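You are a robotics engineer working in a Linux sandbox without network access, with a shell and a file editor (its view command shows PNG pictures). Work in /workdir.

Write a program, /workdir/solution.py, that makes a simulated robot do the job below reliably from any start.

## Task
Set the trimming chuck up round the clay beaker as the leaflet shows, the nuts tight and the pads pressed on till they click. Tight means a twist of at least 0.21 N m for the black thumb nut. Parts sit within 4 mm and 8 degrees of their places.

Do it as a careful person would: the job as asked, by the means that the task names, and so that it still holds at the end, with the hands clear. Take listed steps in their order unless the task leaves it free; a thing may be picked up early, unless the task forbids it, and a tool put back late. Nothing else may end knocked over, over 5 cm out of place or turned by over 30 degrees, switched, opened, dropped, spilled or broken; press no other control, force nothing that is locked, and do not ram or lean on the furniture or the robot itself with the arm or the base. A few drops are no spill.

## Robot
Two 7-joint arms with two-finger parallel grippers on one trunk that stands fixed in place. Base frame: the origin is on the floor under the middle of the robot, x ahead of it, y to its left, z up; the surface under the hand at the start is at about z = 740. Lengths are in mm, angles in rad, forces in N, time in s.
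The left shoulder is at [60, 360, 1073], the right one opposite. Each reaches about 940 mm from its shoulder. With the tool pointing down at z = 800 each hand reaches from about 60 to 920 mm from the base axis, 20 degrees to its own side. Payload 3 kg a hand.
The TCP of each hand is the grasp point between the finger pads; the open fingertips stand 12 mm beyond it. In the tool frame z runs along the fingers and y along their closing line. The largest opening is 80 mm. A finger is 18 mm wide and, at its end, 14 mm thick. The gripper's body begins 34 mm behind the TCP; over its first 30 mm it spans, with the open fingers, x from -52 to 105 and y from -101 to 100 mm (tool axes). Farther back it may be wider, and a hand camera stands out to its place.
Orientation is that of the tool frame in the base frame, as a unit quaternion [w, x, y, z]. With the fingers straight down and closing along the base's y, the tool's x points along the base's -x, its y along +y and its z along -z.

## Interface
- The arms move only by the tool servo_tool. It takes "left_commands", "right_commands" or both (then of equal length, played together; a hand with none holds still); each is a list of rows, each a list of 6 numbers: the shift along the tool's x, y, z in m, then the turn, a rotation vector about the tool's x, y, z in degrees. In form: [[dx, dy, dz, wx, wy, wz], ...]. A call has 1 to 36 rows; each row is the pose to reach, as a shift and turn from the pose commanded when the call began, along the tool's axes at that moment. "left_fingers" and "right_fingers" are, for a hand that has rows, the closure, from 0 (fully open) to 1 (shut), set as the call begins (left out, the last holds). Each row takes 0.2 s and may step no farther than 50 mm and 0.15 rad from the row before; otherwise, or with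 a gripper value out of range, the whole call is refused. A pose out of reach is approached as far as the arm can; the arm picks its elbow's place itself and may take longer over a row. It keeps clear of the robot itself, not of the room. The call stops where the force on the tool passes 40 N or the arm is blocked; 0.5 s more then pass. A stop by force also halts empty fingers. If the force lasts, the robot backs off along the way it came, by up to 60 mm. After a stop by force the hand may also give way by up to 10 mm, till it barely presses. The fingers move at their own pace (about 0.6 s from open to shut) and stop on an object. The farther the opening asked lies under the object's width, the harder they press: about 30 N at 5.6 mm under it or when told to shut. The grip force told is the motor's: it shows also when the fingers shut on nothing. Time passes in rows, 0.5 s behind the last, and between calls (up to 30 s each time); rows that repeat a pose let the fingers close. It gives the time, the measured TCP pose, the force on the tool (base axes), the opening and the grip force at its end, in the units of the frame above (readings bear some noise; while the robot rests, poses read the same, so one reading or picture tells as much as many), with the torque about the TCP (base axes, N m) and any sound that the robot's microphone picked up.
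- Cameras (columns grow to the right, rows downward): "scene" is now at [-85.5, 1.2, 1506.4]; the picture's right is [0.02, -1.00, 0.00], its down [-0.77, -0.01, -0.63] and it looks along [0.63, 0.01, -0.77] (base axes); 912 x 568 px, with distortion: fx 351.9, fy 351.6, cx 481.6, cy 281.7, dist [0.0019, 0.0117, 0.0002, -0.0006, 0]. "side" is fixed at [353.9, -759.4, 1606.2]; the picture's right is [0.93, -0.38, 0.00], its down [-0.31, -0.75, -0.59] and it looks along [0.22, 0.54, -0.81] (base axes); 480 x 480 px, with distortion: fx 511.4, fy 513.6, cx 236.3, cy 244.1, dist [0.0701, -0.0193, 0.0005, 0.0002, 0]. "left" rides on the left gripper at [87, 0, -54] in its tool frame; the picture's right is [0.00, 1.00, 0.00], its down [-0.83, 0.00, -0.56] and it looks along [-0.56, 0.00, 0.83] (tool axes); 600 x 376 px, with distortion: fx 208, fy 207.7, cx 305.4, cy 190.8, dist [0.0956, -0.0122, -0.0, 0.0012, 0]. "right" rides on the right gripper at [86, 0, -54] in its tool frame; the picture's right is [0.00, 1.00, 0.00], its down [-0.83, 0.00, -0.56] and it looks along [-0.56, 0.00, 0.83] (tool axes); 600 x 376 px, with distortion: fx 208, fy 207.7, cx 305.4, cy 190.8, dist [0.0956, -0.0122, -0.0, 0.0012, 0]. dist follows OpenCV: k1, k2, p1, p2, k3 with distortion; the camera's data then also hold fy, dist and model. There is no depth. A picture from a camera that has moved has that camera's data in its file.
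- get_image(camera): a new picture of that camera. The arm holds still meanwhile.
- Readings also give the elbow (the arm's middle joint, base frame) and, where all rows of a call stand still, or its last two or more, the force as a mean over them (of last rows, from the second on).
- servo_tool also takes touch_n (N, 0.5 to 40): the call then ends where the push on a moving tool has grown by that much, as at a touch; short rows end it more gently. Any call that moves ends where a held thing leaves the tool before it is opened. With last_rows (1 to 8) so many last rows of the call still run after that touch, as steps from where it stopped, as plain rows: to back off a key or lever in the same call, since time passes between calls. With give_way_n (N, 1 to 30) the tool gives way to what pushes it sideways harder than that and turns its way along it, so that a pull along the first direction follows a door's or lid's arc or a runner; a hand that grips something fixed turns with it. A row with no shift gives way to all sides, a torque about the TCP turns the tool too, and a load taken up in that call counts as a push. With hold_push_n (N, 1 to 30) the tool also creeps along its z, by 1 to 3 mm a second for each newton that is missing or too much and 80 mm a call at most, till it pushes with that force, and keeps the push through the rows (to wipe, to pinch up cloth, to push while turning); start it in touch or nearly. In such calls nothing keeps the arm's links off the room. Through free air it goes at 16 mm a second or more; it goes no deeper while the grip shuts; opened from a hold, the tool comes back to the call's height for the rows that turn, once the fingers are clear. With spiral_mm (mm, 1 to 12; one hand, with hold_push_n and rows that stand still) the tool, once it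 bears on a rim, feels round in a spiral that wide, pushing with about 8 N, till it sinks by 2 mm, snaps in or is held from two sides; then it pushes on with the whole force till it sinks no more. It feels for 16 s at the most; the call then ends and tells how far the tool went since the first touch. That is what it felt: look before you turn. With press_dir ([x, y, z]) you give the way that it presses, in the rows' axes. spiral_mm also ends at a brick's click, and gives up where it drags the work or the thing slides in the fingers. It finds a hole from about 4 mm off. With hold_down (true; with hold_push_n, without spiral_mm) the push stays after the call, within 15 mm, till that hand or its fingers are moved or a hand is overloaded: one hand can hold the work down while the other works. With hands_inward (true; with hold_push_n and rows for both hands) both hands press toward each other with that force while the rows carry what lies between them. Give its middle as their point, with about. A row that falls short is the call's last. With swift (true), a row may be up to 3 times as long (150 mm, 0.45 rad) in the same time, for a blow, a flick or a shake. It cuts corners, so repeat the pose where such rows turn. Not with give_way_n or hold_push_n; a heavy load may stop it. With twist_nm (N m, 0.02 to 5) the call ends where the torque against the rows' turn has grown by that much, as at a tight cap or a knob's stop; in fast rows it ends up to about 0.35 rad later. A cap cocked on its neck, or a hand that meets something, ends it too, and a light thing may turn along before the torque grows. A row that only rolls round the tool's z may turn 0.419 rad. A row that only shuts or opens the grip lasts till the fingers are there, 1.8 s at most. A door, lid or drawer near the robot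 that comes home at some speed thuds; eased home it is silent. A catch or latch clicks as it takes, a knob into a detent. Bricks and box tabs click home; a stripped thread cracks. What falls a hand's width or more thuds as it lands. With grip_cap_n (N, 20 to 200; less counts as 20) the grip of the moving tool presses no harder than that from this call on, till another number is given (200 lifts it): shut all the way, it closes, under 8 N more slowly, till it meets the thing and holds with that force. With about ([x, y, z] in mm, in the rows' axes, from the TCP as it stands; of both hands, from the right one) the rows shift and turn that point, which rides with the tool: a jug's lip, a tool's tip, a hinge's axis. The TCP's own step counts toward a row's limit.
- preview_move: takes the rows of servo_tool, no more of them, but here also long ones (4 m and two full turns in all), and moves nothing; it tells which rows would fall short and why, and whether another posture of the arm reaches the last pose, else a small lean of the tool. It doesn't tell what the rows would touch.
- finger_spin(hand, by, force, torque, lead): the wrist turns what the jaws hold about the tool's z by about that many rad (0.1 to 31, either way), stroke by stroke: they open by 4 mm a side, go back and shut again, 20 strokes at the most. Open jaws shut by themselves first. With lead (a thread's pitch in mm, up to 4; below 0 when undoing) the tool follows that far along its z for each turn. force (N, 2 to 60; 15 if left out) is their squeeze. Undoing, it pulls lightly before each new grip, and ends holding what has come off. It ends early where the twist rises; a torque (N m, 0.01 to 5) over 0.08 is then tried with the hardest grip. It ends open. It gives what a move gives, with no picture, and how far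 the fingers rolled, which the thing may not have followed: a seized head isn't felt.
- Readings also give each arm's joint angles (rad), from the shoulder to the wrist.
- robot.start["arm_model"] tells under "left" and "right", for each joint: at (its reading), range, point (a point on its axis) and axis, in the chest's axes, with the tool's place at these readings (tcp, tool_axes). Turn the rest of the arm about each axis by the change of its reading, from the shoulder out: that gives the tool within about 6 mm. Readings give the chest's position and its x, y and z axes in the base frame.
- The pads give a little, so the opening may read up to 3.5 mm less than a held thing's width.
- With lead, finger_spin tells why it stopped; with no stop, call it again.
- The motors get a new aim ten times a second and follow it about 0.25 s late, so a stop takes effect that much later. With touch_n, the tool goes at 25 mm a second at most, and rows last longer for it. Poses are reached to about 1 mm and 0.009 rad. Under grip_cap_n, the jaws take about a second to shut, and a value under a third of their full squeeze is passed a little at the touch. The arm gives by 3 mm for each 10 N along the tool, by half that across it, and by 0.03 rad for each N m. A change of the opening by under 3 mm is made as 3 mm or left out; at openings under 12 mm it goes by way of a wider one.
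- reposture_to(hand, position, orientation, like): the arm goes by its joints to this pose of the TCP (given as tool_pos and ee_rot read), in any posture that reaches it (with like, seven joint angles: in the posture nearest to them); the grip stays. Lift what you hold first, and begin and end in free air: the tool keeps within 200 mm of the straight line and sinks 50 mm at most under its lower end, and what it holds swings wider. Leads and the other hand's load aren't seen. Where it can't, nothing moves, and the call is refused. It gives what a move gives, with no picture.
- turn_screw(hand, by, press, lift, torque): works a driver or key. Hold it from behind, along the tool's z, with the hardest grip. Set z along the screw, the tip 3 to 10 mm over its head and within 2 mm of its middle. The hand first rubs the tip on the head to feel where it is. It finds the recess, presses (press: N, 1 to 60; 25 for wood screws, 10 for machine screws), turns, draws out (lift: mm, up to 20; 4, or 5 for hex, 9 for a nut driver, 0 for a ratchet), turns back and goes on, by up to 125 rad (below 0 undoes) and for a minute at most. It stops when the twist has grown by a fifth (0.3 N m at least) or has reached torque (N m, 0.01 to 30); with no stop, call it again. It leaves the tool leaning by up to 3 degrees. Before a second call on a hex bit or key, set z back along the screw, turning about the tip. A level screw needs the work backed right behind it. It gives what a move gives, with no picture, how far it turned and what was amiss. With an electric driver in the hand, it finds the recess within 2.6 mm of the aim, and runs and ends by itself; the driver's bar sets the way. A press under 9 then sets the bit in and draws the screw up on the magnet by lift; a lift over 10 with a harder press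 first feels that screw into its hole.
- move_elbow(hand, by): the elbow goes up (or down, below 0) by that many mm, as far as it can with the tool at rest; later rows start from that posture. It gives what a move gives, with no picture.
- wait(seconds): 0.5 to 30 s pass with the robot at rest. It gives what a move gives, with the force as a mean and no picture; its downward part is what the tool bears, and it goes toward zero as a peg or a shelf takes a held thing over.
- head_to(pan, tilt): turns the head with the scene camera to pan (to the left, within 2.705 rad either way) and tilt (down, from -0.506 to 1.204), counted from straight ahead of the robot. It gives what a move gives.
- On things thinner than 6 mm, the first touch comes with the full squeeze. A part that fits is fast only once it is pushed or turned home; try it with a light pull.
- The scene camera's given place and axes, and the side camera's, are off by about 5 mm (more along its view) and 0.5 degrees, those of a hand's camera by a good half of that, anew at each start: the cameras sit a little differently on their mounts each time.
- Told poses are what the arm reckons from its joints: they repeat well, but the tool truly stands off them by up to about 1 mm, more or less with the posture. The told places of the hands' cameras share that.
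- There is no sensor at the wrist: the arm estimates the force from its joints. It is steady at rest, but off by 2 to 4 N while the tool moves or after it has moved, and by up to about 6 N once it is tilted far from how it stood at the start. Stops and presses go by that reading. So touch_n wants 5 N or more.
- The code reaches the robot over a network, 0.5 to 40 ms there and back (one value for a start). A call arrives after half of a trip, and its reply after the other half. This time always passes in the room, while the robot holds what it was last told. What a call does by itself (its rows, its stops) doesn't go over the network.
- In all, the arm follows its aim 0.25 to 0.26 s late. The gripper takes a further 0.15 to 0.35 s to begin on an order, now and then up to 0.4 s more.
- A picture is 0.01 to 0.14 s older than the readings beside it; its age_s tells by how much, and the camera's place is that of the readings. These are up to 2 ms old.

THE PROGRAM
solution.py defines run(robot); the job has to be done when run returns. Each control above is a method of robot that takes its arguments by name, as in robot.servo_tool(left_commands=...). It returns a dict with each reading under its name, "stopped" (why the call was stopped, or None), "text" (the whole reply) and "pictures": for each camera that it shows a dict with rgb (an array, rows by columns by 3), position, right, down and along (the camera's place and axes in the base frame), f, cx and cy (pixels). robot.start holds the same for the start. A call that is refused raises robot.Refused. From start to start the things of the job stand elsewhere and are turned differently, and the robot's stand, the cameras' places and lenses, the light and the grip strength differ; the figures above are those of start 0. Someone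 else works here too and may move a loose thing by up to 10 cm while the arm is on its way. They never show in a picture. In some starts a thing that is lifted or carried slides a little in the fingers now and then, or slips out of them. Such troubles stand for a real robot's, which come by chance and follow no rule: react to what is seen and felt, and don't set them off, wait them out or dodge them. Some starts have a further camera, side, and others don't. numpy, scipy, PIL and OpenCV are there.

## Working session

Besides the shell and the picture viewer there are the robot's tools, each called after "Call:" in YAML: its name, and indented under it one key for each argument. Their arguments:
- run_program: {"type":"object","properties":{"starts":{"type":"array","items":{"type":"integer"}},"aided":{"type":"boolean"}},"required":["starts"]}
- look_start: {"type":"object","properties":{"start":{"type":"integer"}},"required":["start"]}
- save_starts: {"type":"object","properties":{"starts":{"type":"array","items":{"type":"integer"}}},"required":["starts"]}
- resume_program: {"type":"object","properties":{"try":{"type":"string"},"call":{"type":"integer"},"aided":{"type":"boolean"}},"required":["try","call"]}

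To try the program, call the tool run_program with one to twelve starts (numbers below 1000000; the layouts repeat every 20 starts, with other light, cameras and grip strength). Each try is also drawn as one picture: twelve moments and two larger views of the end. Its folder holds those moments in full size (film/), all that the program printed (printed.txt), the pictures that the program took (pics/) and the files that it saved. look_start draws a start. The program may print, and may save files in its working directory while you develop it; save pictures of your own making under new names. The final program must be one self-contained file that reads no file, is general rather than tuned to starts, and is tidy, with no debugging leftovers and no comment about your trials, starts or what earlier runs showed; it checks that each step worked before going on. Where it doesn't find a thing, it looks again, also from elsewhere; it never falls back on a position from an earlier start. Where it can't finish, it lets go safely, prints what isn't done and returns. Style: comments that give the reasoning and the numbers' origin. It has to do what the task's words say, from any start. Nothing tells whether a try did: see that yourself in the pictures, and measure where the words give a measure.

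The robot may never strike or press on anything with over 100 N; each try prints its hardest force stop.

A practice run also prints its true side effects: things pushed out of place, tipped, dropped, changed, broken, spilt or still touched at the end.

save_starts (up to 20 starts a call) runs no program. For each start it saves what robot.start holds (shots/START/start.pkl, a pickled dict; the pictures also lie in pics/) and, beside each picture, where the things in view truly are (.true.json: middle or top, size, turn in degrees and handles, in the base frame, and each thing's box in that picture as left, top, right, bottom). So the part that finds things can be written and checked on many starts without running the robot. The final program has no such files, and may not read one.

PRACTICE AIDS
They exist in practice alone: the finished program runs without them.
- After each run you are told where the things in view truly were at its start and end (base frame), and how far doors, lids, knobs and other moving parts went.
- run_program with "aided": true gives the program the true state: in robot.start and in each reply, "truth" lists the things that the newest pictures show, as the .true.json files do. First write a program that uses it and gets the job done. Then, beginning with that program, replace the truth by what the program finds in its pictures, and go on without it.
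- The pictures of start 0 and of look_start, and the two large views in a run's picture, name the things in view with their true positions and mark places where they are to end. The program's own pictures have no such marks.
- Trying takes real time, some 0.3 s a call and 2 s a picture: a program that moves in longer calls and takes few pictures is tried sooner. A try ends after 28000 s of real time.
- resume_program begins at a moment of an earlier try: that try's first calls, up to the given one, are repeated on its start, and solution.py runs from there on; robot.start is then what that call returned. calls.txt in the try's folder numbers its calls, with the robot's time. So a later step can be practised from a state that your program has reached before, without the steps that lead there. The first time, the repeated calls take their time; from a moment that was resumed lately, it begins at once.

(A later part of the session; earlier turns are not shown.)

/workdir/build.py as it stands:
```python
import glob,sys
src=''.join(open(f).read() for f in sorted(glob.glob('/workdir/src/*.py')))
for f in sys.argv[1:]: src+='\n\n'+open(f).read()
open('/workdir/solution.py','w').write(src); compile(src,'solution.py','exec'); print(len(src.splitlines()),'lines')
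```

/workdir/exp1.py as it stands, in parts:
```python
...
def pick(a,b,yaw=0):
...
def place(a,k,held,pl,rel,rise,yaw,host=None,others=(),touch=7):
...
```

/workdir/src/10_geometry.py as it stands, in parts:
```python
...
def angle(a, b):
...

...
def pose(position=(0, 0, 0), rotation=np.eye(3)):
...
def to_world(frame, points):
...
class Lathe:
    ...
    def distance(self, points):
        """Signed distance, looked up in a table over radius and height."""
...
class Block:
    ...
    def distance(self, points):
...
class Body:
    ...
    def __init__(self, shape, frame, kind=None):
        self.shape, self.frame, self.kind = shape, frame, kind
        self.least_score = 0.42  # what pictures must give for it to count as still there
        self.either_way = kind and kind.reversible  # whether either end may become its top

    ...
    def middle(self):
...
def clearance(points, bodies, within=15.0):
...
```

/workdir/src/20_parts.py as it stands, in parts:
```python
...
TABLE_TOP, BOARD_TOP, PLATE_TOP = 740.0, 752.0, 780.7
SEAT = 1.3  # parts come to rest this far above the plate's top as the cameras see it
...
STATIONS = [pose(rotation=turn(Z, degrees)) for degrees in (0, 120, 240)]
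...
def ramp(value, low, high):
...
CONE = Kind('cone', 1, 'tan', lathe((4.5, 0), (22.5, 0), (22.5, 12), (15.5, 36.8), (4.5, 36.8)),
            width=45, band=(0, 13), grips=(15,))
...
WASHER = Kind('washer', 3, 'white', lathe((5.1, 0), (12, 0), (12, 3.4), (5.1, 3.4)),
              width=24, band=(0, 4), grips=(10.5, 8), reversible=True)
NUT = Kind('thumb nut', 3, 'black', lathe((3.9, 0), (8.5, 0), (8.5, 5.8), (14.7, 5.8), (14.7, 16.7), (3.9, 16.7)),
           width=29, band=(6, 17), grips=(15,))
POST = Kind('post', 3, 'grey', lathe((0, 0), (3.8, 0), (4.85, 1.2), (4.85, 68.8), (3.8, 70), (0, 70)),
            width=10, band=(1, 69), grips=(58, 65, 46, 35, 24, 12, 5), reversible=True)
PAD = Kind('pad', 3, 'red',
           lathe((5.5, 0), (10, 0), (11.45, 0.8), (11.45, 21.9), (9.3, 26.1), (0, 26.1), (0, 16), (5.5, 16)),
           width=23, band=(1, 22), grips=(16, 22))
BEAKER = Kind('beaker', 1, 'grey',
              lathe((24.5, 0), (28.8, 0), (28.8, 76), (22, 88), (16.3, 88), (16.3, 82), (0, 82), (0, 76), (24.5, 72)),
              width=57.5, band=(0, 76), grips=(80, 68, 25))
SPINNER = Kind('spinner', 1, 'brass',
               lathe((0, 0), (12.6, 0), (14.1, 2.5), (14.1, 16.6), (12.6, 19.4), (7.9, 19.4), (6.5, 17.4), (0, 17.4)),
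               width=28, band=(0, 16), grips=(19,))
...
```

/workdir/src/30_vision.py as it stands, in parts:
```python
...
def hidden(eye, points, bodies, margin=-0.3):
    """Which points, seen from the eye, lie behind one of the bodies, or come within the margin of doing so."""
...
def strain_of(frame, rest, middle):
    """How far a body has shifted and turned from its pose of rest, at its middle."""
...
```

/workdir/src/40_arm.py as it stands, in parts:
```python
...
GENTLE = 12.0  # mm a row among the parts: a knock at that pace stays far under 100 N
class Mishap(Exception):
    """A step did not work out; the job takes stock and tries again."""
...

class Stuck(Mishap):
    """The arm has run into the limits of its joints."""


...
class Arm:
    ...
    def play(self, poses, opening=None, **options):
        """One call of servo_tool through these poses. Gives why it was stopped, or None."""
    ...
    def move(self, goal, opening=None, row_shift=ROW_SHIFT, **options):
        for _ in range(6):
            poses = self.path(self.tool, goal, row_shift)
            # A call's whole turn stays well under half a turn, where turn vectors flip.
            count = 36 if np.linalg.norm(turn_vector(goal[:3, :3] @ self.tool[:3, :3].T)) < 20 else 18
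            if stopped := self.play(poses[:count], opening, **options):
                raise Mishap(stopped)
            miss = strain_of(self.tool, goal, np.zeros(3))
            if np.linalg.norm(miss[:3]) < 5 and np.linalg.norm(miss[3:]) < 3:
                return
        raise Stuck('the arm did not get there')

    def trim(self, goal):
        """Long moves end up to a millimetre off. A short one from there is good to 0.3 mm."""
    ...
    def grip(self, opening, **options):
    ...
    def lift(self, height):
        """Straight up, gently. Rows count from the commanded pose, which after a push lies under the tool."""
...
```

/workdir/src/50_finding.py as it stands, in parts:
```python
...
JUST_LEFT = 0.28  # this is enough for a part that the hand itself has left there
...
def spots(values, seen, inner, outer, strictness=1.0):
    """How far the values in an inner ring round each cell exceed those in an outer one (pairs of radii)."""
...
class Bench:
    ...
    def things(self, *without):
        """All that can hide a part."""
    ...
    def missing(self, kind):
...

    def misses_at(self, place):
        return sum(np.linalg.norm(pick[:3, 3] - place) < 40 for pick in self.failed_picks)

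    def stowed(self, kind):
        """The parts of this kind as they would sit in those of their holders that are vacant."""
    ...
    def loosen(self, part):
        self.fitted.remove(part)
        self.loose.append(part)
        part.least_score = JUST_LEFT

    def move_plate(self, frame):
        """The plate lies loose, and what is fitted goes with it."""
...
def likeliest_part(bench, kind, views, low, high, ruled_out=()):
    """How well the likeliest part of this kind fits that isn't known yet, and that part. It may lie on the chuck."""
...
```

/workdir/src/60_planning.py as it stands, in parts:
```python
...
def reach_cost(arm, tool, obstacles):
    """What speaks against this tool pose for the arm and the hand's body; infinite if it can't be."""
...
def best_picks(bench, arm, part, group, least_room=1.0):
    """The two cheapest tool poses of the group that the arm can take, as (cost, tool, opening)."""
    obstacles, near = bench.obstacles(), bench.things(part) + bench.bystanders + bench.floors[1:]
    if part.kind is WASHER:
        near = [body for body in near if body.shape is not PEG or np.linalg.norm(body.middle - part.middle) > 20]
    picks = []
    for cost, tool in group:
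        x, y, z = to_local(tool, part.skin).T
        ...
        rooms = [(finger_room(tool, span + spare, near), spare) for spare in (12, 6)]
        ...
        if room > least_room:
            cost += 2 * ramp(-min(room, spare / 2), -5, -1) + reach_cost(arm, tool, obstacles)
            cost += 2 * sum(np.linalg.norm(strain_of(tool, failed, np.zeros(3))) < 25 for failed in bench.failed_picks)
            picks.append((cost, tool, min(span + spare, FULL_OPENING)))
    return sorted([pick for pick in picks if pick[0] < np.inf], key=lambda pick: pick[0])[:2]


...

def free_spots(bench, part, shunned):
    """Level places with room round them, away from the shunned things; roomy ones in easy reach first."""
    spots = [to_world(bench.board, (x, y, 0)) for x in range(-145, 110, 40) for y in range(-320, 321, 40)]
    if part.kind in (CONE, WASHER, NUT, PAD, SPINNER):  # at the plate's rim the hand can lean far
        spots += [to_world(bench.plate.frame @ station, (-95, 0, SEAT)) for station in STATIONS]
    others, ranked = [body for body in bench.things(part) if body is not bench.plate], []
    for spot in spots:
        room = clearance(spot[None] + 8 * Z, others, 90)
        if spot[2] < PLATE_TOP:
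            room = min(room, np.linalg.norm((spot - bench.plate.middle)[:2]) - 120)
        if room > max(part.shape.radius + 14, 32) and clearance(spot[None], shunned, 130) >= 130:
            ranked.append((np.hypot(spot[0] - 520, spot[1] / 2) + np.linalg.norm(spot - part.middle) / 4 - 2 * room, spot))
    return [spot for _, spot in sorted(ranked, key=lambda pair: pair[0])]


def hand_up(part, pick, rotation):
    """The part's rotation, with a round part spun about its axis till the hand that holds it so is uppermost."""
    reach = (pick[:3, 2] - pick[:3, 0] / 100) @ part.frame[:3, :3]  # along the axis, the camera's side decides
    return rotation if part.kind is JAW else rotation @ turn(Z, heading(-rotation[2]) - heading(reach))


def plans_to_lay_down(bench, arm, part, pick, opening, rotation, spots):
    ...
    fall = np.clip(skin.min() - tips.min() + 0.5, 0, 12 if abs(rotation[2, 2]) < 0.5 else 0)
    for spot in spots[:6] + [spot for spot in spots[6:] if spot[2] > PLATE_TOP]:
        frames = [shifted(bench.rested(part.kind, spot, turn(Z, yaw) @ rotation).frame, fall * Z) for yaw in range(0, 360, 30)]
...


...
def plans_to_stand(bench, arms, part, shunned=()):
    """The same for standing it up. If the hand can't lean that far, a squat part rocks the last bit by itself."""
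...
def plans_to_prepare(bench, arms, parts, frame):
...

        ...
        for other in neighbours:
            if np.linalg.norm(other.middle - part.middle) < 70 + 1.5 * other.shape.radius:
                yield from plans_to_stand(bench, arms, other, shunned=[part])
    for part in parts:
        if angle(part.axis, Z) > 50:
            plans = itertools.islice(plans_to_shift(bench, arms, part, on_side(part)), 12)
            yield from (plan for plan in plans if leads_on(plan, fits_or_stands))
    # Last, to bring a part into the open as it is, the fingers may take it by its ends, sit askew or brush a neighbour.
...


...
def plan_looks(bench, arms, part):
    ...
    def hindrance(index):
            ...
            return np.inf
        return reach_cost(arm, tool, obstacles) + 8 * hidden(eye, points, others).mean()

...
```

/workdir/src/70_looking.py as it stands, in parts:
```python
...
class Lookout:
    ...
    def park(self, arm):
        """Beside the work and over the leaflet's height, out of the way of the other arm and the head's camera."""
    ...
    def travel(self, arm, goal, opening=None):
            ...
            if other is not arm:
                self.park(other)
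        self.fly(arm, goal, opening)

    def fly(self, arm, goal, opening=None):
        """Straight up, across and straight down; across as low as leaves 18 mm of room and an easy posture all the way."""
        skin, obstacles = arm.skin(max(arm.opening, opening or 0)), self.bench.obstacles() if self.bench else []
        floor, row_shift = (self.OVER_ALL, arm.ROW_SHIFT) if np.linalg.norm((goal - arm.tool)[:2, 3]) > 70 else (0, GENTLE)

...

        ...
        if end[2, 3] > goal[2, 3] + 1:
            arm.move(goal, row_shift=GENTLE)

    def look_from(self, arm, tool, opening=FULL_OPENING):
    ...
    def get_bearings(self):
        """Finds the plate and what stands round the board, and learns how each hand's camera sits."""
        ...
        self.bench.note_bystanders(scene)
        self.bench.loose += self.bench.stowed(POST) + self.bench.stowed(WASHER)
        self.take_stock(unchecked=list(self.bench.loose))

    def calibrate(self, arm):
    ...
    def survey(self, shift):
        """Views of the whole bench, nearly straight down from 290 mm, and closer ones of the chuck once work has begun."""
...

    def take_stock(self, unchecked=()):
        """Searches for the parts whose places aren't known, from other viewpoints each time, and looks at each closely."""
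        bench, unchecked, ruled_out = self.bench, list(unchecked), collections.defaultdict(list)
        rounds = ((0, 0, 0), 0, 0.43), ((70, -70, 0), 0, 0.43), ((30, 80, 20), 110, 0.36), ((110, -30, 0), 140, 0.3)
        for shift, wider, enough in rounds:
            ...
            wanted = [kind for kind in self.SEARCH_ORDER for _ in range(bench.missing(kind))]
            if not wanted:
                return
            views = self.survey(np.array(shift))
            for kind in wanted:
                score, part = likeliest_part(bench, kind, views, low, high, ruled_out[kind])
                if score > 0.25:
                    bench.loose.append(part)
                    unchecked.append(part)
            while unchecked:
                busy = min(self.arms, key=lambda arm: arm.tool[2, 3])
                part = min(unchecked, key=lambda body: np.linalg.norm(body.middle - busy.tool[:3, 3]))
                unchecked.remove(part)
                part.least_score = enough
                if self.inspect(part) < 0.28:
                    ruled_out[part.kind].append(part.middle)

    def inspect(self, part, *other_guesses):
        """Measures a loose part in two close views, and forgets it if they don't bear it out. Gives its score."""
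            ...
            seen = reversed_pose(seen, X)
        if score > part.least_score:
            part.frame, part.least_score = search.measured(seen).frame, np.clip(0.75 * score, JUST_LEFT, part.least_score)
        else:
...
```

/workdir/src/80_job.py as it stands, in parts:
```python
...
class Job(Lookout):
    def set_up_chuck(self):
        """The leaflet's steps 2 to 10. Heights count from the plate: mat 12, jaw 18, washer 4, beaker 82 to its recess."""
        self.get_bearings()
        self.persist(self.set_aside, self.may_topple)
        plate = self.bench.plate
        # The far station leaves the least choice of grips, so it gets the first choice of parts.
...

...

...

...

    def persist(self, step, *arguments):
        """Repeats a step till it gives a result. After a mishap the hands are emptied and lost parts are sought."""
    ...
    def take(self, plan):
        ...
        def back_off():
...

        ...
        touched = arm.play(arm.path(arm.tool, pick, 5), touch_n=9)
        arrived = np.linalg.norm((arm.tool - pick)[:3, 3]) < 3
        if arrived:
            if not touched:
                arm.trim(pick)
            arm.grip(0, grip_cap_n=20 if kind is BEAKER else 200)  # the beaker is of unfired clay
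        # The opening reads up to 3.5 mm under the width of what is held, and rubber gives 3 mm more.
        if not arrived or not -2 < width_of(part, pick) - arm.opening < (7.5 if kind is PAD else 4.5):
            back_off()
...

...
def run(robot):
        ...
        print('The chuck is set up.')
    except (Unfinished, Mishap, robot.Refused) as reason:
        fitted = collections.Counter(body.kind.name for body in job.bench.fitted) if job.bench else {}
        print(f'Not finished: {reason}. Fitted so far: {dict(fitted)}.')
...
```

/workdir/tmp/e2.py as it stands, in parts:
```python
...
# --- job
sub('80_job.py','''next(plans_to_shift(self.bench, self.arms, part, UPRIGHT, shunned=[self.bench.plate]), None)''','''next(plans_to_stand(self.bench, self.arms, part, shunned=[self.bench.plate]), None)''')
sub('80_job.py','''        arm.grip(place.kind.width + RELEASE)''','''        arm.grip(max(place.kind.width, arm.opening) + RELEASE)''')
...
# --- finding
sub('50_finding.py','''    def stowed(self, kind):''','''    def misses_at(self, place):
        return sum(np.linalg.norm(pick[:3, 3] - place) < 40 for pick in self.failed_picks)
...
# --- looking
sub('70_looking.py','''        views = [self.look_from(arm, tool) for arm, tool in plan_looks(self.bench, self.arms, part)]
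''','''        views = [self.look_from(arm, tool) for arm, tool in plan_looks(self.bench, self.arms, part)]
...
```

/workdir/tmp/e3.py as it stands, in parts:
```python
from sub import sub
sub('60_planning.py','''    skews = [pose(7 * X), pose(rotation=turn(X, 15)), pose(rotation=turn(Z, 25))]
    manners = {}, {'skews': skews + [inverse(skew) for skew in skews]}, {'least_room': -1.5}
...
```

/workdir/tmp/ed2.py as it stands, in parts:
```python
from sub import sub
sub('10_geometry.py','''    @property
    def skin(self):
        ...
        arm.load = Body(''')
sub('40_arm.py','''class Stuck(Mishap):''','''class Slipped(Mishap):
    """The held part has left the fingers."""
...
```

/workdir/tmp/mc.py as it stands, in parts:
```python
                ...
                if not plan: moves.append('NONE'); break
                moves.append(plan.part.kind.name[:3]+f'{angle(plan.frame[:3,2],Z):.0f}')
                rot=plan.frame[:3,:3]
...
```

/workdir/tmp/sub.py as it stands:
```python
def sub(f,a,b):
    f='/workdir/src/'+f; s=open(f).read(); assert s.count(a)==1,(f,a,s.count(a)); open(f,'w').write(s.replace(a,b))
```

```bash
cd /workdir; sed -i 's/failed_picks/failed_poses/g' src/*.py; cat > tmp/e4.py <<'E'
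from sub import sub
sub('10_geometry.py','''        self.least_score = 0.42  # what pictures must give for it to count as still there
''','''        self.checked = False  # whether it has been seen closely
        self.least_score = 0.42  # what pictures must give for it to count as still there
''')
sub('40_arm.py','''class Stuck(Mishap):''','''class Bumped(Mishap):
    """The hand has met something on its way."""


class Stuck(Mishap):''')
sub('40_arm.py','''            if stopped := self.play(poses[:count], opening, **options):
                raise Mishap(stopped)''','''            if stopped := self.play(poses[:count], opening, **options):
                raise Bumped(stopped)''')
sub('40_arm.py','''                    raise Mishap(stopped)''','''                    raise Bumped(stopped)''')
sub('50_finding.py','''    def misses_at(self, place):
        return sum(np.linalg.norm(pick[:3, 3] - place) < 40 for pick in self.failed_poses)
''','''    def note_bump(self, tool):
        """The hand did not get to this pose. Someone may have moved a loose thing there, from up to 100 mm away."""
        self.failed_poses.append(tool)
        for part in self.loose:
            part.checked &= np.linalg.norm((part.middle - tool[:3, 3])[:2]) > 180

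    def misses_at(self, place, within=40):
        return sum(np.linalg.norm((failed[:3, 3] - place)[:2]) < within for failed in self.failed_poses)

    def misses_with(self, tool):
        return sum(np.linalg.norm(strain_of(tool, failed, np.zeros(3))) < 25 for failed in self.failed_poses)
''')
sub('50_finding.py','''        part.least_score = JUST_LEFT

    def move_plate''','''        part.checked, part.least_score = True, JUST_LEFT

    def move_plate''')
sub('60_planning.py','''            cost += 2 * ramp(-min(room, spare / 2), -5, -1) + reach_cost(arm, tool, obstacles)
            cost += 2 * sum(np.linalg.norm(strain_of(tool, failed, np.zeros(3))) < 25 for failed in bench.failed_poses)
''','''            cost += 2 * ramp(-min(room, spare / 2), -5, -1) + reach_cost(arm, tool, obstacles) + 2 * bench.misses_with(tool)
''')
sub('60_planning.py','''        return reach_cost(arm, tool, obstacles) + 8 * hidden(eye, points, others).mean()''','''        return reach_cost(arm, tool, obstacles) + 8 * hidden(eye, points, others).mean() + 4 * bench.misses_with(tool)''')
sub('60_planning.py','''    for spot in spots:
        room = clearance(spot[None] + 8 * Z, others, 90)
''','''    for spot in spots:
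        room = 0 if bench.misses_at(spot, 70) else clearance(spot[None] + 8 * Z, others, 90)
''')
sub('70_looking.py','''                self.park(other)
        self.fly(arm, goal, opening)
''','''                self.park(other)
        try:
            self.fly(arm, goal, opening)
        except Bumped:
            self.bench.note_bump(goal)
            raise
''')
sub('70_looking.py','''            arm.move(goal, row_shift=GENTLE)
''','''            arm.move(goal, row_shift=GENTLE, touch_n=15)
''')
sub('70_looking.py','''        self.bench.loose += self.bench.stowed(POST) + self.bench.stowed(WASHER)
        self.take_stock(unchecked=list(self.bench.loose))
''','''        self.bench.loose += self.bench.stowed(POST) + self.bench.stowed(WASHER)
''')
sub('70_looking.py','''    def take_stock(self, unchecked=()):''','''    def take_stock(self):''')
sub('70_looking.py','''        bench, unchecked, ruled_out = self.bench, list(unchecked), collections.defaultdict(list)
''','''        bench, ruled_out = self.bench, collections.defaultdict(list)
''')
sub('70_looking.py','''            if not wanted:
                return
            views = self.survey(np.array(shift))
            for kind in wanted:
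                score, part = likeliest_part(bench, kind, views, low, high, ruled_out[kind])
                if score > 0.25:
                    bench.loose.append(part)
                    unchecked.append(part)
            while unchecked:
                busy = min(self.arms, key=lambda arm: arm.tool[2, 3])
                part = min(unchecked, key=lambda body: np.linalg.norm(body.middle - busy.tool[:3, 3]))
                unchecked.remove(part)
                part.least_score = enough
                if self.inspect(part) < 0.28:
                    ruled_out[part.kind].append(part.middle)
''','''            views = self.survey(np.array(shift)) if wanted else []
            for kind in wanted:
                score, part = likeliest_part(bench, kind, views, low, high, ruled_out[kind])
                if score > 0.25:
                    part.least_score = enough
                    bench.loose.append(part)
            while unchecked := [part for part in bench.loose if not part.checked]:
                # The beaker is tall enough to be in the way of a close look, so it is made sure of first.
                hand = min((arm.tool[:3, 3] for arm in self.arms), key=lambda place: place[2])
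                part = min(unchecked, key=lambda body: (body.kind is not BEAKER, np.linalg.norm(body.middle - hand)))
                if self.inspect(part) < JUST_LEFT:
                    ruled_out[part.kind].append(part.middle)
                if part.kind is BEAKER and bench.missing(BEAKER):
                    break
        return True
''')
sub('70_looking.py','''        if score > part.least_score:
''','''        part.checked = True
        if score > part.least_score:
''')
sub('80_job.py','''        self.get_bearings()
''','''        self.get_bearings()
        self.persist(self.take_stock)
''')
sub('80_job.py','''            self.bench.failed_poses.append(plan.pick)
            arm.grip(plan.opening)
            arm.lift(above[2])
            self.inspect(part)
''','''            self.bench.note_bump(plan.pick)
            arm.grip(plan.opening)
            arm.lift(above[2])
''')
sub('80_job.py','''    except (Unfinished, Mishap, robot.Refused) as reason:
        fitted''','''    except Exception as reason:  # whatever it is, the hands still have to be emptied and cleared
        fitted''')
sub('80_job.py','''    except (Unfinished, Mishap, robot.Refused) as reason:
        print(f'The hands''','''    except Exception as reason:
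        print(f'The hands''')
E
./py tmp/e4.py; cat >> dbg.py <<'E'
def _setup(self,f=Job.set_up_chuck):
    import traceback
    try: f(self)
    except Exception as e:
        if not isinstance(e,(Unfinished,Mishap)): print('CRASH',traceback.format_exc()[-700:])
        raise
Job.set_up_chuck=_setup
E
cat tmp/mc.out
```

```text
(no output)
```

```bash
cd /workdir; cat > tmp/e5.py <<'E'
from sub import sub
sub('80_job.py','''            self.bench.note_bump(plan.pick)
            arm.grip(plan.opening)
''','''            self.bench.failed_poses.append(plan.pick)
            part.checked = False
            arm.grip(plan.opening)
''')
sub('80_job.py','''        arrived = np.linalg.norm((arm.tool - pick)[:3, 3]) < 3
        if arrived:
            if not touched:
                arm.trim(pick)
            arm.grip(0, grip_cap_n=20 if kind is BEAKER else 200)  # the beaker is of unfired clay
        # The opening reads up to 3.5 mm under the width of what is held, and rubber gives 3 mm more.
        if not arrived or not -2''','''        if np.linalg.norm((arm.tool - pick)[:3, 3]) > 3:
            back_off()
            self.bench.note_bump(pick)
            raise Mishap(f'the fingers met something on their way to the {kind.name}')
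        if not touched:
            arm.trim(pick)
        arm.grip(0, grip_cap_n=20 if kind is BEAKER else 200)  # the beaker is of unfired clay
        # The opening reads up to 3.5 mm under the width of what is held, and rubber gives 3 mm more.
        if not -2''')
E
./py tmp/e5.py; ps aux | grep mc.py | head -3; cat tmp/mc.out
```

```text
agent     7952  0.0  0.0   4320  2648 ?        S    10:14   0:00 grep mc.py
```

```bash
cd /workdir; sleep 575; cat tmp/mc.out
```

```text
146 plate [715. -25.] cone fail 0 / 10 moves 9
   146 pad 4 [-120.  -70.   13.] ax[ 0. -0. -1.] ['spi0', 'pad180', 'pad90', 'pad0'] 54s
146 plate [715. -25.] pad fail 0 / 10 moves 16
146 plate [716. -24.] spinner fail 0 / 10 moves 6
146 plate [717. -25.] thumb nut fail 0 / 10 moves 9
   146 washer 9 [-41.  -0.  32.] ax[0. 0. 1.] ['NONE'] 4s
146 plate [716. -25.] washer fail 1 / 10 moves 1
146 plate [715. -25.] jaw fail 0 / 10 moves 4
146 plate [715. -25.] post fail 0 / 10 moves 6
```

```bash
cd /workdir; sleep 575; echo
```

```text
(no output)
```

```bash
cd /workdir; sleep 570; cat tmp/mc.out
```

```text
146 plate [715. -25.] cone fail 0 / 10 moves 9
   146 pad 4 [-120.  -70.   13.] ax[ 0. -0. -1.] ['spi0', 'pad180', 'pad90', 'pad0'] 54s
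146 plate [715. -25.] pad fail 0 / 10 moves 16
146 plate [716. -24.] spinner fail 0 / 10 moves 6
146 plate [717. -25.] thumb nut fail 0 / 10 moves 9
   146 washer 9 [-41.  -0.  32.] ax[0. 0. 1.] ['NONE'] 4s
146 plate [716. -25.] washer fail 1 / 10 moves 1
146 plate [715. -25.] jaw fail 0 / 10 moves 4
146 plate [715. -25.] post fail 0 / 10 moves 6
146 plate [715. -25.] cork mat fail 0 / 10 moves 0
149 plate [515.  26.] cone fail 0 / 10 moves 6
149 plate [515.  24.] pad fail 0 / 10 moves 9
   149 spinner 9 [  4. -54.  40.] ax[-0. -0. -1.] ['NONE'] 5s
149 plate [515.  24.] spinner fail 1 / 10 moves 11
149 plate [515.  24.] beaker fail 0 / 10 moves 2
149 plate [516.  25.] thumb nut fail 0 / 10 moves 9
149 plate [515.  25.] washer fail 0 / 10 moves 1
   149 jaw 8 [-44. 166.  14.] ax[-0.6 -0.8  0. ] ['bea0', 'bea0', 'bea0', 'bea0', 'bea0', 'bea0', 'bea0', 'bea0', 'LOOP'] 131s
149 plate [515.  25.] jaw fail 1 / 10 moves 11
149 plate [515.  24.] post fail 0 / 10 moves 5
149 plate [515.  25.] cork mat fail 0 / 10 moves 0
   152 cone 5 [-20. 377.  18.] ax[-0.  0. -1.] ['jaw0', 'jaw0', 'bea0', 'con105', 'con12'] 63s
152 plate [515. -24.] cone fail 0 / 10 moves 12
152 plate [515. -24.] pad fail 0 / 10 moves 9
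   152 spinner 6 [  3. -53.  44.] ax[0.8 0.6 0. ] ['spi90', 'spi90', 'spi90', 'spi90', 'spi90', 'spi90', 'spi90', 'spi90', 'LOOP'] 31s
152 plate [515. -25.] spinner fail 1 / 10 moves 20
152 plate [515. -25.] beaker fail 0 / 10 moves 5
```

```bash
cd /workdir; pkill -f mc.py; tail -5 tmp/mc.out; sed -i "s/moves.append(plan.part.kind.name\[:3\]+f'{angle(plan.frame\[:3,2\],Z):.0f}')/moves.append(plan.part.kind.name[:3]+f'{angle(plan.frame[:3,2],Z):.0f}'+(str(to_local(B.board,plan.frame[:3,3]).round()) if only else ''))/" tmp/mc.py; ONLY=6 ./py tmp/mc.py spinner 10 029_start152
```

```text
152 plate [515. -24.] cone fail 0 / 10 moves 12
152 plate [515. -24.] pad fail 0 / 10 moves 9
   152 spinner 6 [  3. -53.  44.] ax[0.8 0.6 0. ] ['spi90', 'spi90', 'spi90', 'spi90', 'spi90', 'spi90', 'spi90', 'spi90', 'LOOP'] 31s
152 plate [515. -25.] spinner fail 1 / 10 moves 20
152 plate [515. -25.] beaker fail 0 / 10 moves 5
   152 spinner 6 [  3. -53.  44.] ax[0.8 0.6 0. ] ['spi90[ 57. -81.  44.]', 'spi90[ 57. -81.  44.]', 'spi90[ 57. -81.  44.]', 'spi90[ 57. -81.  44.]', 'spi90[ 57. -81.  44.]', 'spi90[ 57. -81.  44.]', 'spi90[ 57. -81.  44.]', 'spi90[ 57. -81.  44.]', 'LOOP'] 32s
152 plate [515. -25.] spinner fail 1 / 1 moves 9
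```

```bash
cd /workdir; cat > tmp/e6.py <<'E'
from sub import sub
sub('60_planning.py','''            if np.linalg.norm(other.middle - part.middle) < 70 + 1.5 * other.shape.radius:
''','''            if part.distance(other.middle[None])[0] < min(55 + 1.5 * other.shape.radius, 125):
''')
sub('60_planning.py','''        if angle(part.axis, Z) > 50:
            plans = itertools''','''        if angle(part.axis, Z) > 50:
            yield from plans_to_stand(bench, arms, part) if part.kind is not POST else ()
            plans = itertools''')
E
./py tmp/e6.py; ONLY=6 ./py tmp/mc.py spinner 10 029_start152;  ONLY=8 ./py tmp/mc.py jaw 10 029_start149; sed -n '/^def plans_to_stand/,/^def nut_grip/p' src/60_planning.py
```

```text
   152 spinner 6 [  3. -53.  44.] ax[0.8 0.6 0. ] ['spi90[ 57. -81.  44.]', 'spi90[ 57. -81.  44.]', 'spi90[ 57. -81.  44.]', 'spi90[ 57. -81.  44.]', 'spi90[ 57. -81.  44.]', 'spi90[ 57. -81.  44.]', 'spi90[ 57. -81.  44.]', 'spi90[ 57. -81.  44.]', 'LOOP'] 52s
152 plate [515. -25.] spinner fail 1 / 1 moves 9
149 plate [515.  25.] jaw fail 0 / 1 moves 3
def plans_to_stand(bench, arms, part, shunned=()):
    """The same for standing it up. If the hand can't lean that far, a squat part rocks the last bit by itself."""
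    for tilt in (0, 12, 24) if part.kind in (CONE, NUT, SPINNER) else (0, 12) if part.kind is PAD else (0,):
        yield from plans_to_shift(bench, arms, part, turn(Y, tilt), shunned)


def outcome(bench, plan):
    """The part as it comes to rest where the plan lets it go."""
    kind, rotation = plan.part.kind, plan.frame[:3, :3]
    rocking = swing(rotation[:, 2], Z) if angle(rotation[:, 2], Z) < 30 else np.eye(3)
    return bench.rested(kind, to_world(plan.frame, kind.shape.middle), rocking @ rotation)


def plans_to_prepare(bench, arms, parts, frame):
    """Plans for parts that can't go straight to their place: they get a better pose, or more room."""
    def leads_on(plan, onward):
        before, plan.part.frame = plan.part.frame, outcome(bench, plan).frame
        found = onward(plan.part)
        plan.part.frame = before
        return found

    def fits(part):
        return plan_either_way(bench, arms, part, frame) is not None

    def fits_or_stands(part):
        return fits(part) or any(plans_to_stand(bench, arms, part))

    for part in parts:
        plans = plans_to_shift(bench, arms, part, on_side(part)) if part.kind is POST else plans_to_stand(bench, arms, part)
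        yield from (plan for plan in itertools.islice(plans, 8) if leads_on(plan, fits))
    for part in parts:
        neighbours = sorted((body for body in bench.loose if body is not part and body.kind not in (POST, WASHER)),
                            key=lambda body: np.linalg.norm(body.middle - part.middle) - body.shape.radius)
        for other in neighbours:
            if part.distance(other.middle[None])[0] < min(55 + 1.5 * other.shape.radius, 125):
                yield from plans_to_stand(bench, arms, other, shunned=[part])
    for part in parts:
        if angle(part.axis, Z) > 50:
            yield from plans_to_stand(bench, arms, part) if part.kind is not POST else ()
            plans = itertools.islice(plans_to_shift(bench, arms, part, on_side(part)), 12)
            yield from (plan for plan in plans if leads_on(plan, fits_or_stands))
    # Last, to bring a part into the open as it is, the fingers may take it by its ends, sit askew or brush a neighbour.
    aside = [pose(shift * X) for shift in (7, -7)] + [pose(rotation=turn(X, roll)) for roll in (15, -15)]
    askew = [pose(rotation=turn(Z, yaw)) for yaw in (20, -20, 40, -40)]
    for manner, part in itertools.product(({}, {'skews': aside}, {'skews': askew}, {'least_room': -1.5}), parts):
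        for by_faces in [False] * bool(manner) + [True] * (part.kind in (POST, PAD, SPINNER)):
            yield from plans_to_shift(bench, arms, part, part.frame[:3, :3], by_faces=by_faces, **manner)


def nut_grip(foot, yaw, pitch):
```

```bash
cd /workdir; cat > tmp/e7.py <<'E'
from sub import sub
sub('60_planning.py','''    if part.kind in (CONE, WASHER, NUT, PAD, SPINNER):  # at the plate's rim the hand can lean far''','''    if part.kind in (CONE, WASHER, NUT, PAD, SPINNER) and not shunned:  # at the plate's rim the hand can lean far''')
sub('60_planning.py','''    return [spot for _, spot in sorted(ranked, key=lambda pair: pair[0])]''','''    spots = [spot for _, spot in sorted(ranked, key=lambda pair: pair[0])]
    return [spot for spot in spots if spot[2] < PLATE_TOP][:6] + [spot for spot in spots if spot[2] >= PLATE_TOP]''')
sub('60_planning.py','''    for spot in spots[:6] + [spot for spot in spots[6:] if spot[2] > PLATE_TOP]:''','''    for spot in spots:''')
sub('60_planning.py','''"""Level places with room round them, away''','''"""A few level places with room round them, away''')
sub('60_planning.py','''        if spot[2] < PLATE_TOP:
''','''        if spot[2] == BOARD_TOP:
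''')
sub('60_planning.py','''if spot[2] < PLATE_TOP][:6] + [spot for spot in spots if spot[2] >= PLATE_TOP]''','''if spot[2] == BOARD_TOP][:6] + [spot for spot in spots if spot[2] > BOARD_TOP]''')
E
./py tmp/e7.py; ONLY=6 ./py tmp/mc.py spinner 10 029_start152; cat t_plan.py; cat t_find.py
```

```text
152 plate [515. -25.] spinner fail 0 / 1 moves 2
from t_find import *
KW={w:k for k,w in WORD.items()}
def cached(s):
    c=pickle.load(open(f'data/bench{s}.pkl','rb')); B=Bench(Body(PLATE,c['plate']))
    for n,x in c['by']:
        if n=='leaflet': B.bystanders.append(Body(LEAFLET,x))
        else: h=Heap.__new__(Heap); h.__dict__=x; B.bystanders.append(Body(Shape(h),np.eye(4)))
    B.loose=[Body(KW[w].shape,f,KW[w]) for w,f in c['loose']]
    return B
def desc(p): return f'{p.arm.side[0]}{p.cost:.0f}' + (f'(b{angle((inverse(p.part.frame)@p.pick)[:3,2],-Z):.0f},l{angle(p.pick[:3,2],-Z):.0f})' if angle(p.pick[:3,2],-Z)>4 or angle((inverse(p.part.frame)@p.pick)[:3,2],-Z)>4 else '')
if __name__=='__main__':
  for s in map(int,sys.argv[1:]):
    B=cached(s); A=arms(s); out=''
    P=B.plate.frame; t0=time.time()
    st=lambda r,z:[P@S@pose((r,0,SEAT+z)) for S in STATIONS]
    for k,fs in((MAT,st(0,0)[:1]),(CONE,st(0,12)[:1]),(JAW,st(71.8,0)),(WASHER,st(94.3,18)),(NUT,st(94.3,29)),(POST,st(42.7,0)),(PAD,st(42.7,54)),(BEAKER,st(0,12)[:1]),(SPINNER,st(0,94)[:1])):
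        out+=' '+WORD[k][:3]+':'
        for f in fs:
            for tries in range(4):
                parts=[b for b in B.loose if b.kind is k]
                ps=[p for b in parts if (p:=plan_fitting(B,A,b,f))]
                if ps: break
                p=next(plans_to_prepare(B,A,parts,f),None)
                if not p: break
                out+='['+WORD[p.part.kind]+' '+desc(p)+f' to {(p.frame[:3,3]-P[:3,3]).round()} t{angle(p.frame[:3,2],Z):.0f}]'; p.part.frame=p.frame
            if not ps: out+='FAIL,'; b=parts[0]; print(s,WORD[k],b.middle-P[:3,3],b.axis)
            else: p=min(ps,key=lambda p:p.cost); out+=desc(p)+','; b=p.part
            B.loose.remove(b); b.frame=f; B.fitted.append(b)
            if k is NUT:
                b.frame=shifted(f,-7*Z); r=plan_strokes(B,A,b,b.frame[:3,3]); out+=f'<{r[0].side[0]}{r[1]},{r[2]-r[3]:.0f}>' if r else '<NONE>'
    print(s,f'{time.time()-t0:.0f}s',out,flush=True)
from dev import *
WORD={MAT:'mat',CONE:'cone',JAW:'jaw',WASHER:'washer',NUT:'nut',POST:'post',PAD:'pad',BEAKER:'beaker',SPINNER:'spinner'}
def scene_of(s):
    V=[]
    for h in('left','right'):
        d,vs=views(s,h); w=white_of([v for v in vs if v.tag=='plate'][0],Body(PLATE,MO[s,h][1]))
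        for v in vs: v.white=w
        V+=vs
    B=Bench(Body(PLATE,MO[s,'left'][1])); v=View([e for e in d['log'] if e['cam']=='scene'][0]['pic'])
    _,p=find_plate([v],B.board[:2,3]-40,B.board[:2,3]+40); v.frame=shifted(v.frame,B.plate.frame[:3,3]-p.frame[:3,3]); v.white=white_of(v,B.plate); B.note_bystanders(v)
    return d,B,V
if __name__=='__main__':
  for s in map(int,sys.argv[1:]):
    d,B,V=scene_of(s); S=[v for v in V if v.tag in('survey','plate')]; t0=time.time(); o=''
    B.loose=[Body(POST.shape,B.board@pose(p),POST) for p in RACK_HOLES]+[Body(WASHER.shape,B.board@pose(p)@pose(12*Z),WASHER) for p in PEGS]
    for k in(JAW,PAD,SPINNER,MAT,CONE,BEAKER,NUT):
        o+=' '+WORD[k][:3]+' '
        for i in range(k.count):
            x,b=likeliest_part(B,k,S,B.board[:2,3]+(-225,-520),B.board[:2,3]+(200,560)); B.loose.append(b); o+=f'{100*x:.0f},'
    for t in d['truth'][1:]:
        bs=[b for b in B.loose if t['name'].endswith(WORD[b.kind])]
        if not bs: o+=' MISS '+t['name']; continue
        b=min(bs,key=lambda b:np.linalg.norm(b.middle-t['centre'])); e=np.linalg.norm(b.middle-t['centre']); tl=angle(b.axis,Z)
        ye=abs((heading(b.frame[:3,0])-t['yaw']+180)%360-180) if b.kind is JAW else 0
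        if e>2.5 or abs(tl-t['tilt'])>6 or ye>5: o+=f" !{WORD[b.kind]} e{e:.0f} tilt {tl:.0f}/{t['tilt']} y{ye:.0f}"
    print(s,f'{time.time()-t0:.0f}s',o,[(WORD[b.kind],round(angle(b.axis,Z))) for b in B.loose if b.kind in(NUT,PAD) and angle(b.axis,Z)>8],flush=True)
    pickle.dump([(WORD[b.kind],b.frame) for b in B.loose],open(f'data/found{s}.pkl','wb'))
```

```bash
cd /workdir; cat > tmp/e8.py <<'E'
import re
s=open('src/60_planning.py').read()
a=s.index('def free_spots'); b=s.index('def hand_up')
s=s[:a]+'''def free_spots(bench, part, shunned):
    """A few level places with room round them, away from the shunned things; roomy ones in easy reach first."""
    def room(spot):
        to_plate = np.linalg.norm((spot - bench.plate.middle)[:2]) - 120 if spot[2] < BOARD_TOP + 1 else np.inf
        return min(clearance(spot[None] + 8 * Z, bench.things(part, bench.plate), 90), to_plate)

    def ranked(spots):
        spots = [spot for spot in spots if room(spot) > max(part.shape.radius + 14, 32)
                 and clearance(spot[None], shunned, 130) >= 130 and not bench.misses_at(spot, 70)]
        return sorted(spots, key=lambda spot: np.hypot(spot[0] - 520, spot[1] / 2)
                      + np.linalg.norm(spot - part.middle) / 4 - 2 * room(spot))

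    spots = ranked(to_world(bench.board, (x, y, 0)) for x in range(-145, 110, 40) for y in range(-320, 321, 40))[:6]
    if part.kind in (CONE, WASHER, NUT, PAD, SPINNER) and not shunned:  # at the plate's rim the hand can lean far
        spots += ranked(to_world(bench.plate.frame @ station, (-95, 0, SEAT)) for station in STATIONS)
    return spots


'''+s[b:]
open('src/60_planning.py','w').write(s)
E
./py tmp/e8.py; sed -i 's/p.part.frame=p.frame$/p.part.frame=outcome(B,p).frame/' t_plan.py; time ./py t_plan.py 0 1 3 6 7 8 9 12 13 17 | cut -c1-420
```

```text
Still running in the background as job /tmp/bash_jobs.1000/5baad2b90020 (pid 8191).
```

```bash
cat /tmp/bash_jobs.1000/5baad2b90020/stdout; cd /workdir; ./py build.py dbg.py; mkdir -p keep/src13; cp src/*.py keep/src13/; ./py -m pyflakes solution.py 2>/dev/null | head
```

```text
0 45s  mat:r3, con:r2, jaw:r2(b5,l5),l1(b5,l5),l1(b5,l5), was:r1,r2(b5,l5),r2, nut:r2(b5,l5),<r0,160>r2(b5,l5),<l0,160>r3(b15,l15),<r0,160> pos:r0,r0,r0, pad:r1,l2,r10(b45,l45), bea:l8(b30,l59), spi:r2(b5,l5),
1 130s  mat:l3(b5,l5), con:l2(b5,l5), jaw:l2(b10,l10),l2(b5,l16),l3(b5,l5), was:r5(b20,l20),r2,r1, nut:l4(b10,l10),<l-15,90>r2(b5,l24),<l0,160>r4(b15,l44),<r0,160> pos:r2(b5,l5),r1,r0, pad:l2(b5,l5),r1,r1, bea:l1, spi:l1,
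3 67s  mat:r3(b5,l16), con:l4(b15,l15), jaw:l2,l1,l4, was:r3(b10,l10),r2(b5,l5),r1, nut:l2,<l0,160>r2,<l0,160>r2(b5,l5),<r0,160> pos:r0,r1,r1, pad:r0,r1(b5,l5),l1, bea:l2(b5,l5), spi:l2(b5,l5),
6 101s  mat:l3, con:l2(b5,l5), jaw:l5(b10,l10),l1,l3(b5,l5), was:r4(b15,l15),r2,r1, nut:r4(b15,l15),<r-15,90>r2,<l0,160>[nut r2(b50,l40) to [-143. -322.  -27.] t12]r2(b5,l5),<r0,160> pos:r1,r0,r1, pad:r2,r1,r1(b5,l5), bea:l1, spi:l1,
7 72s  mat:r3, con:l3(b5,l5), jaw:r5(b15,l15),l1,[jaw l1(b10,l10) to [-145.  200.  -29.] t0]r4(b5,l5), was:r2(b10,l10),r1,r1, nut:r2(b10,l10),<r-15,150>r1,<l0,160>r2(b5,l5),<r0,160> pos:r0,r0,r1, pad:r1,r1,r10(b45,l44), bea:l12(b30,l59), spi:r1,
8 55s  mat:l3(b5,l5), con:l2(b5,l5), jaw:l1,l1,l3(b10,l10), was:l1,r2,r1, nut:l2,<l0,160>r2(b10,l10),<l0,160>r2(b5,l5),<r0,160> pos:r1,r1,r1, pad:r1,l1,r10(b45,l45), bea:l8(b30,l59), spi:l2(b5,l5),
9 55s  mat:r3(b5,l18), con:l3(b5,l5), jaw:l1,l2(b5,l5),l4(b10,l10), was:r1(b5,l5),l2(b5,l5),r1(b5,l5), nut:l2,<l0,160>l2,<l0,160>r4(b10,l47),<r0,160> pos:r0,r1,r0, pad:r1,l2,l2, bea:r3(b10,l10), spi:l2(b5,l5),
12 56s  mat:r4(b5,l5), con:l1(b0,l20), jaw:l3(b10,l19),l2(b5,l5),l3(b5,l5), was:r1(b5,l5),r2(b5,l5),r2(b5,l5), nut:r2(b10,l10),<r0,160>l2,<l0,160>r3(b15,l15),<r0,160> pos:r0,r0,r0, pad:l2,r2,l2, bea:l2(b10,l10), spi:r2(b5,l5),
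13 38s  mat:l3(b5,l18), con:r2, jaw:l1(b5,l5),l1,l11(b30,l30), was:r1,r1,r1, nut:r0,<r0,160>r2(b5,l5),<l0,160>r2(b10,l10),<r0,160> pos:r0,r0,r0, pad:r1,r1(b5,l5),r2(b10,l10), bea:l8(b30,l59), spi:r1,
17 80s  mat:r3(b15,l17), con:l1, jaw:r4(b5,l21),l1(b5,l17),l2(b5,l5), was:r4(b15,l15),r2,r1, nut:r4(b15,l39),<r-15,90>r2,<l0,160>[nut l4(b60,l34) to [-145.  -80.  -29.] t0]r1,<r0,160> pos:r1,r0,r1, pad:r2,r1,r1, bea:l1, spi:l1,
2238 lines
```

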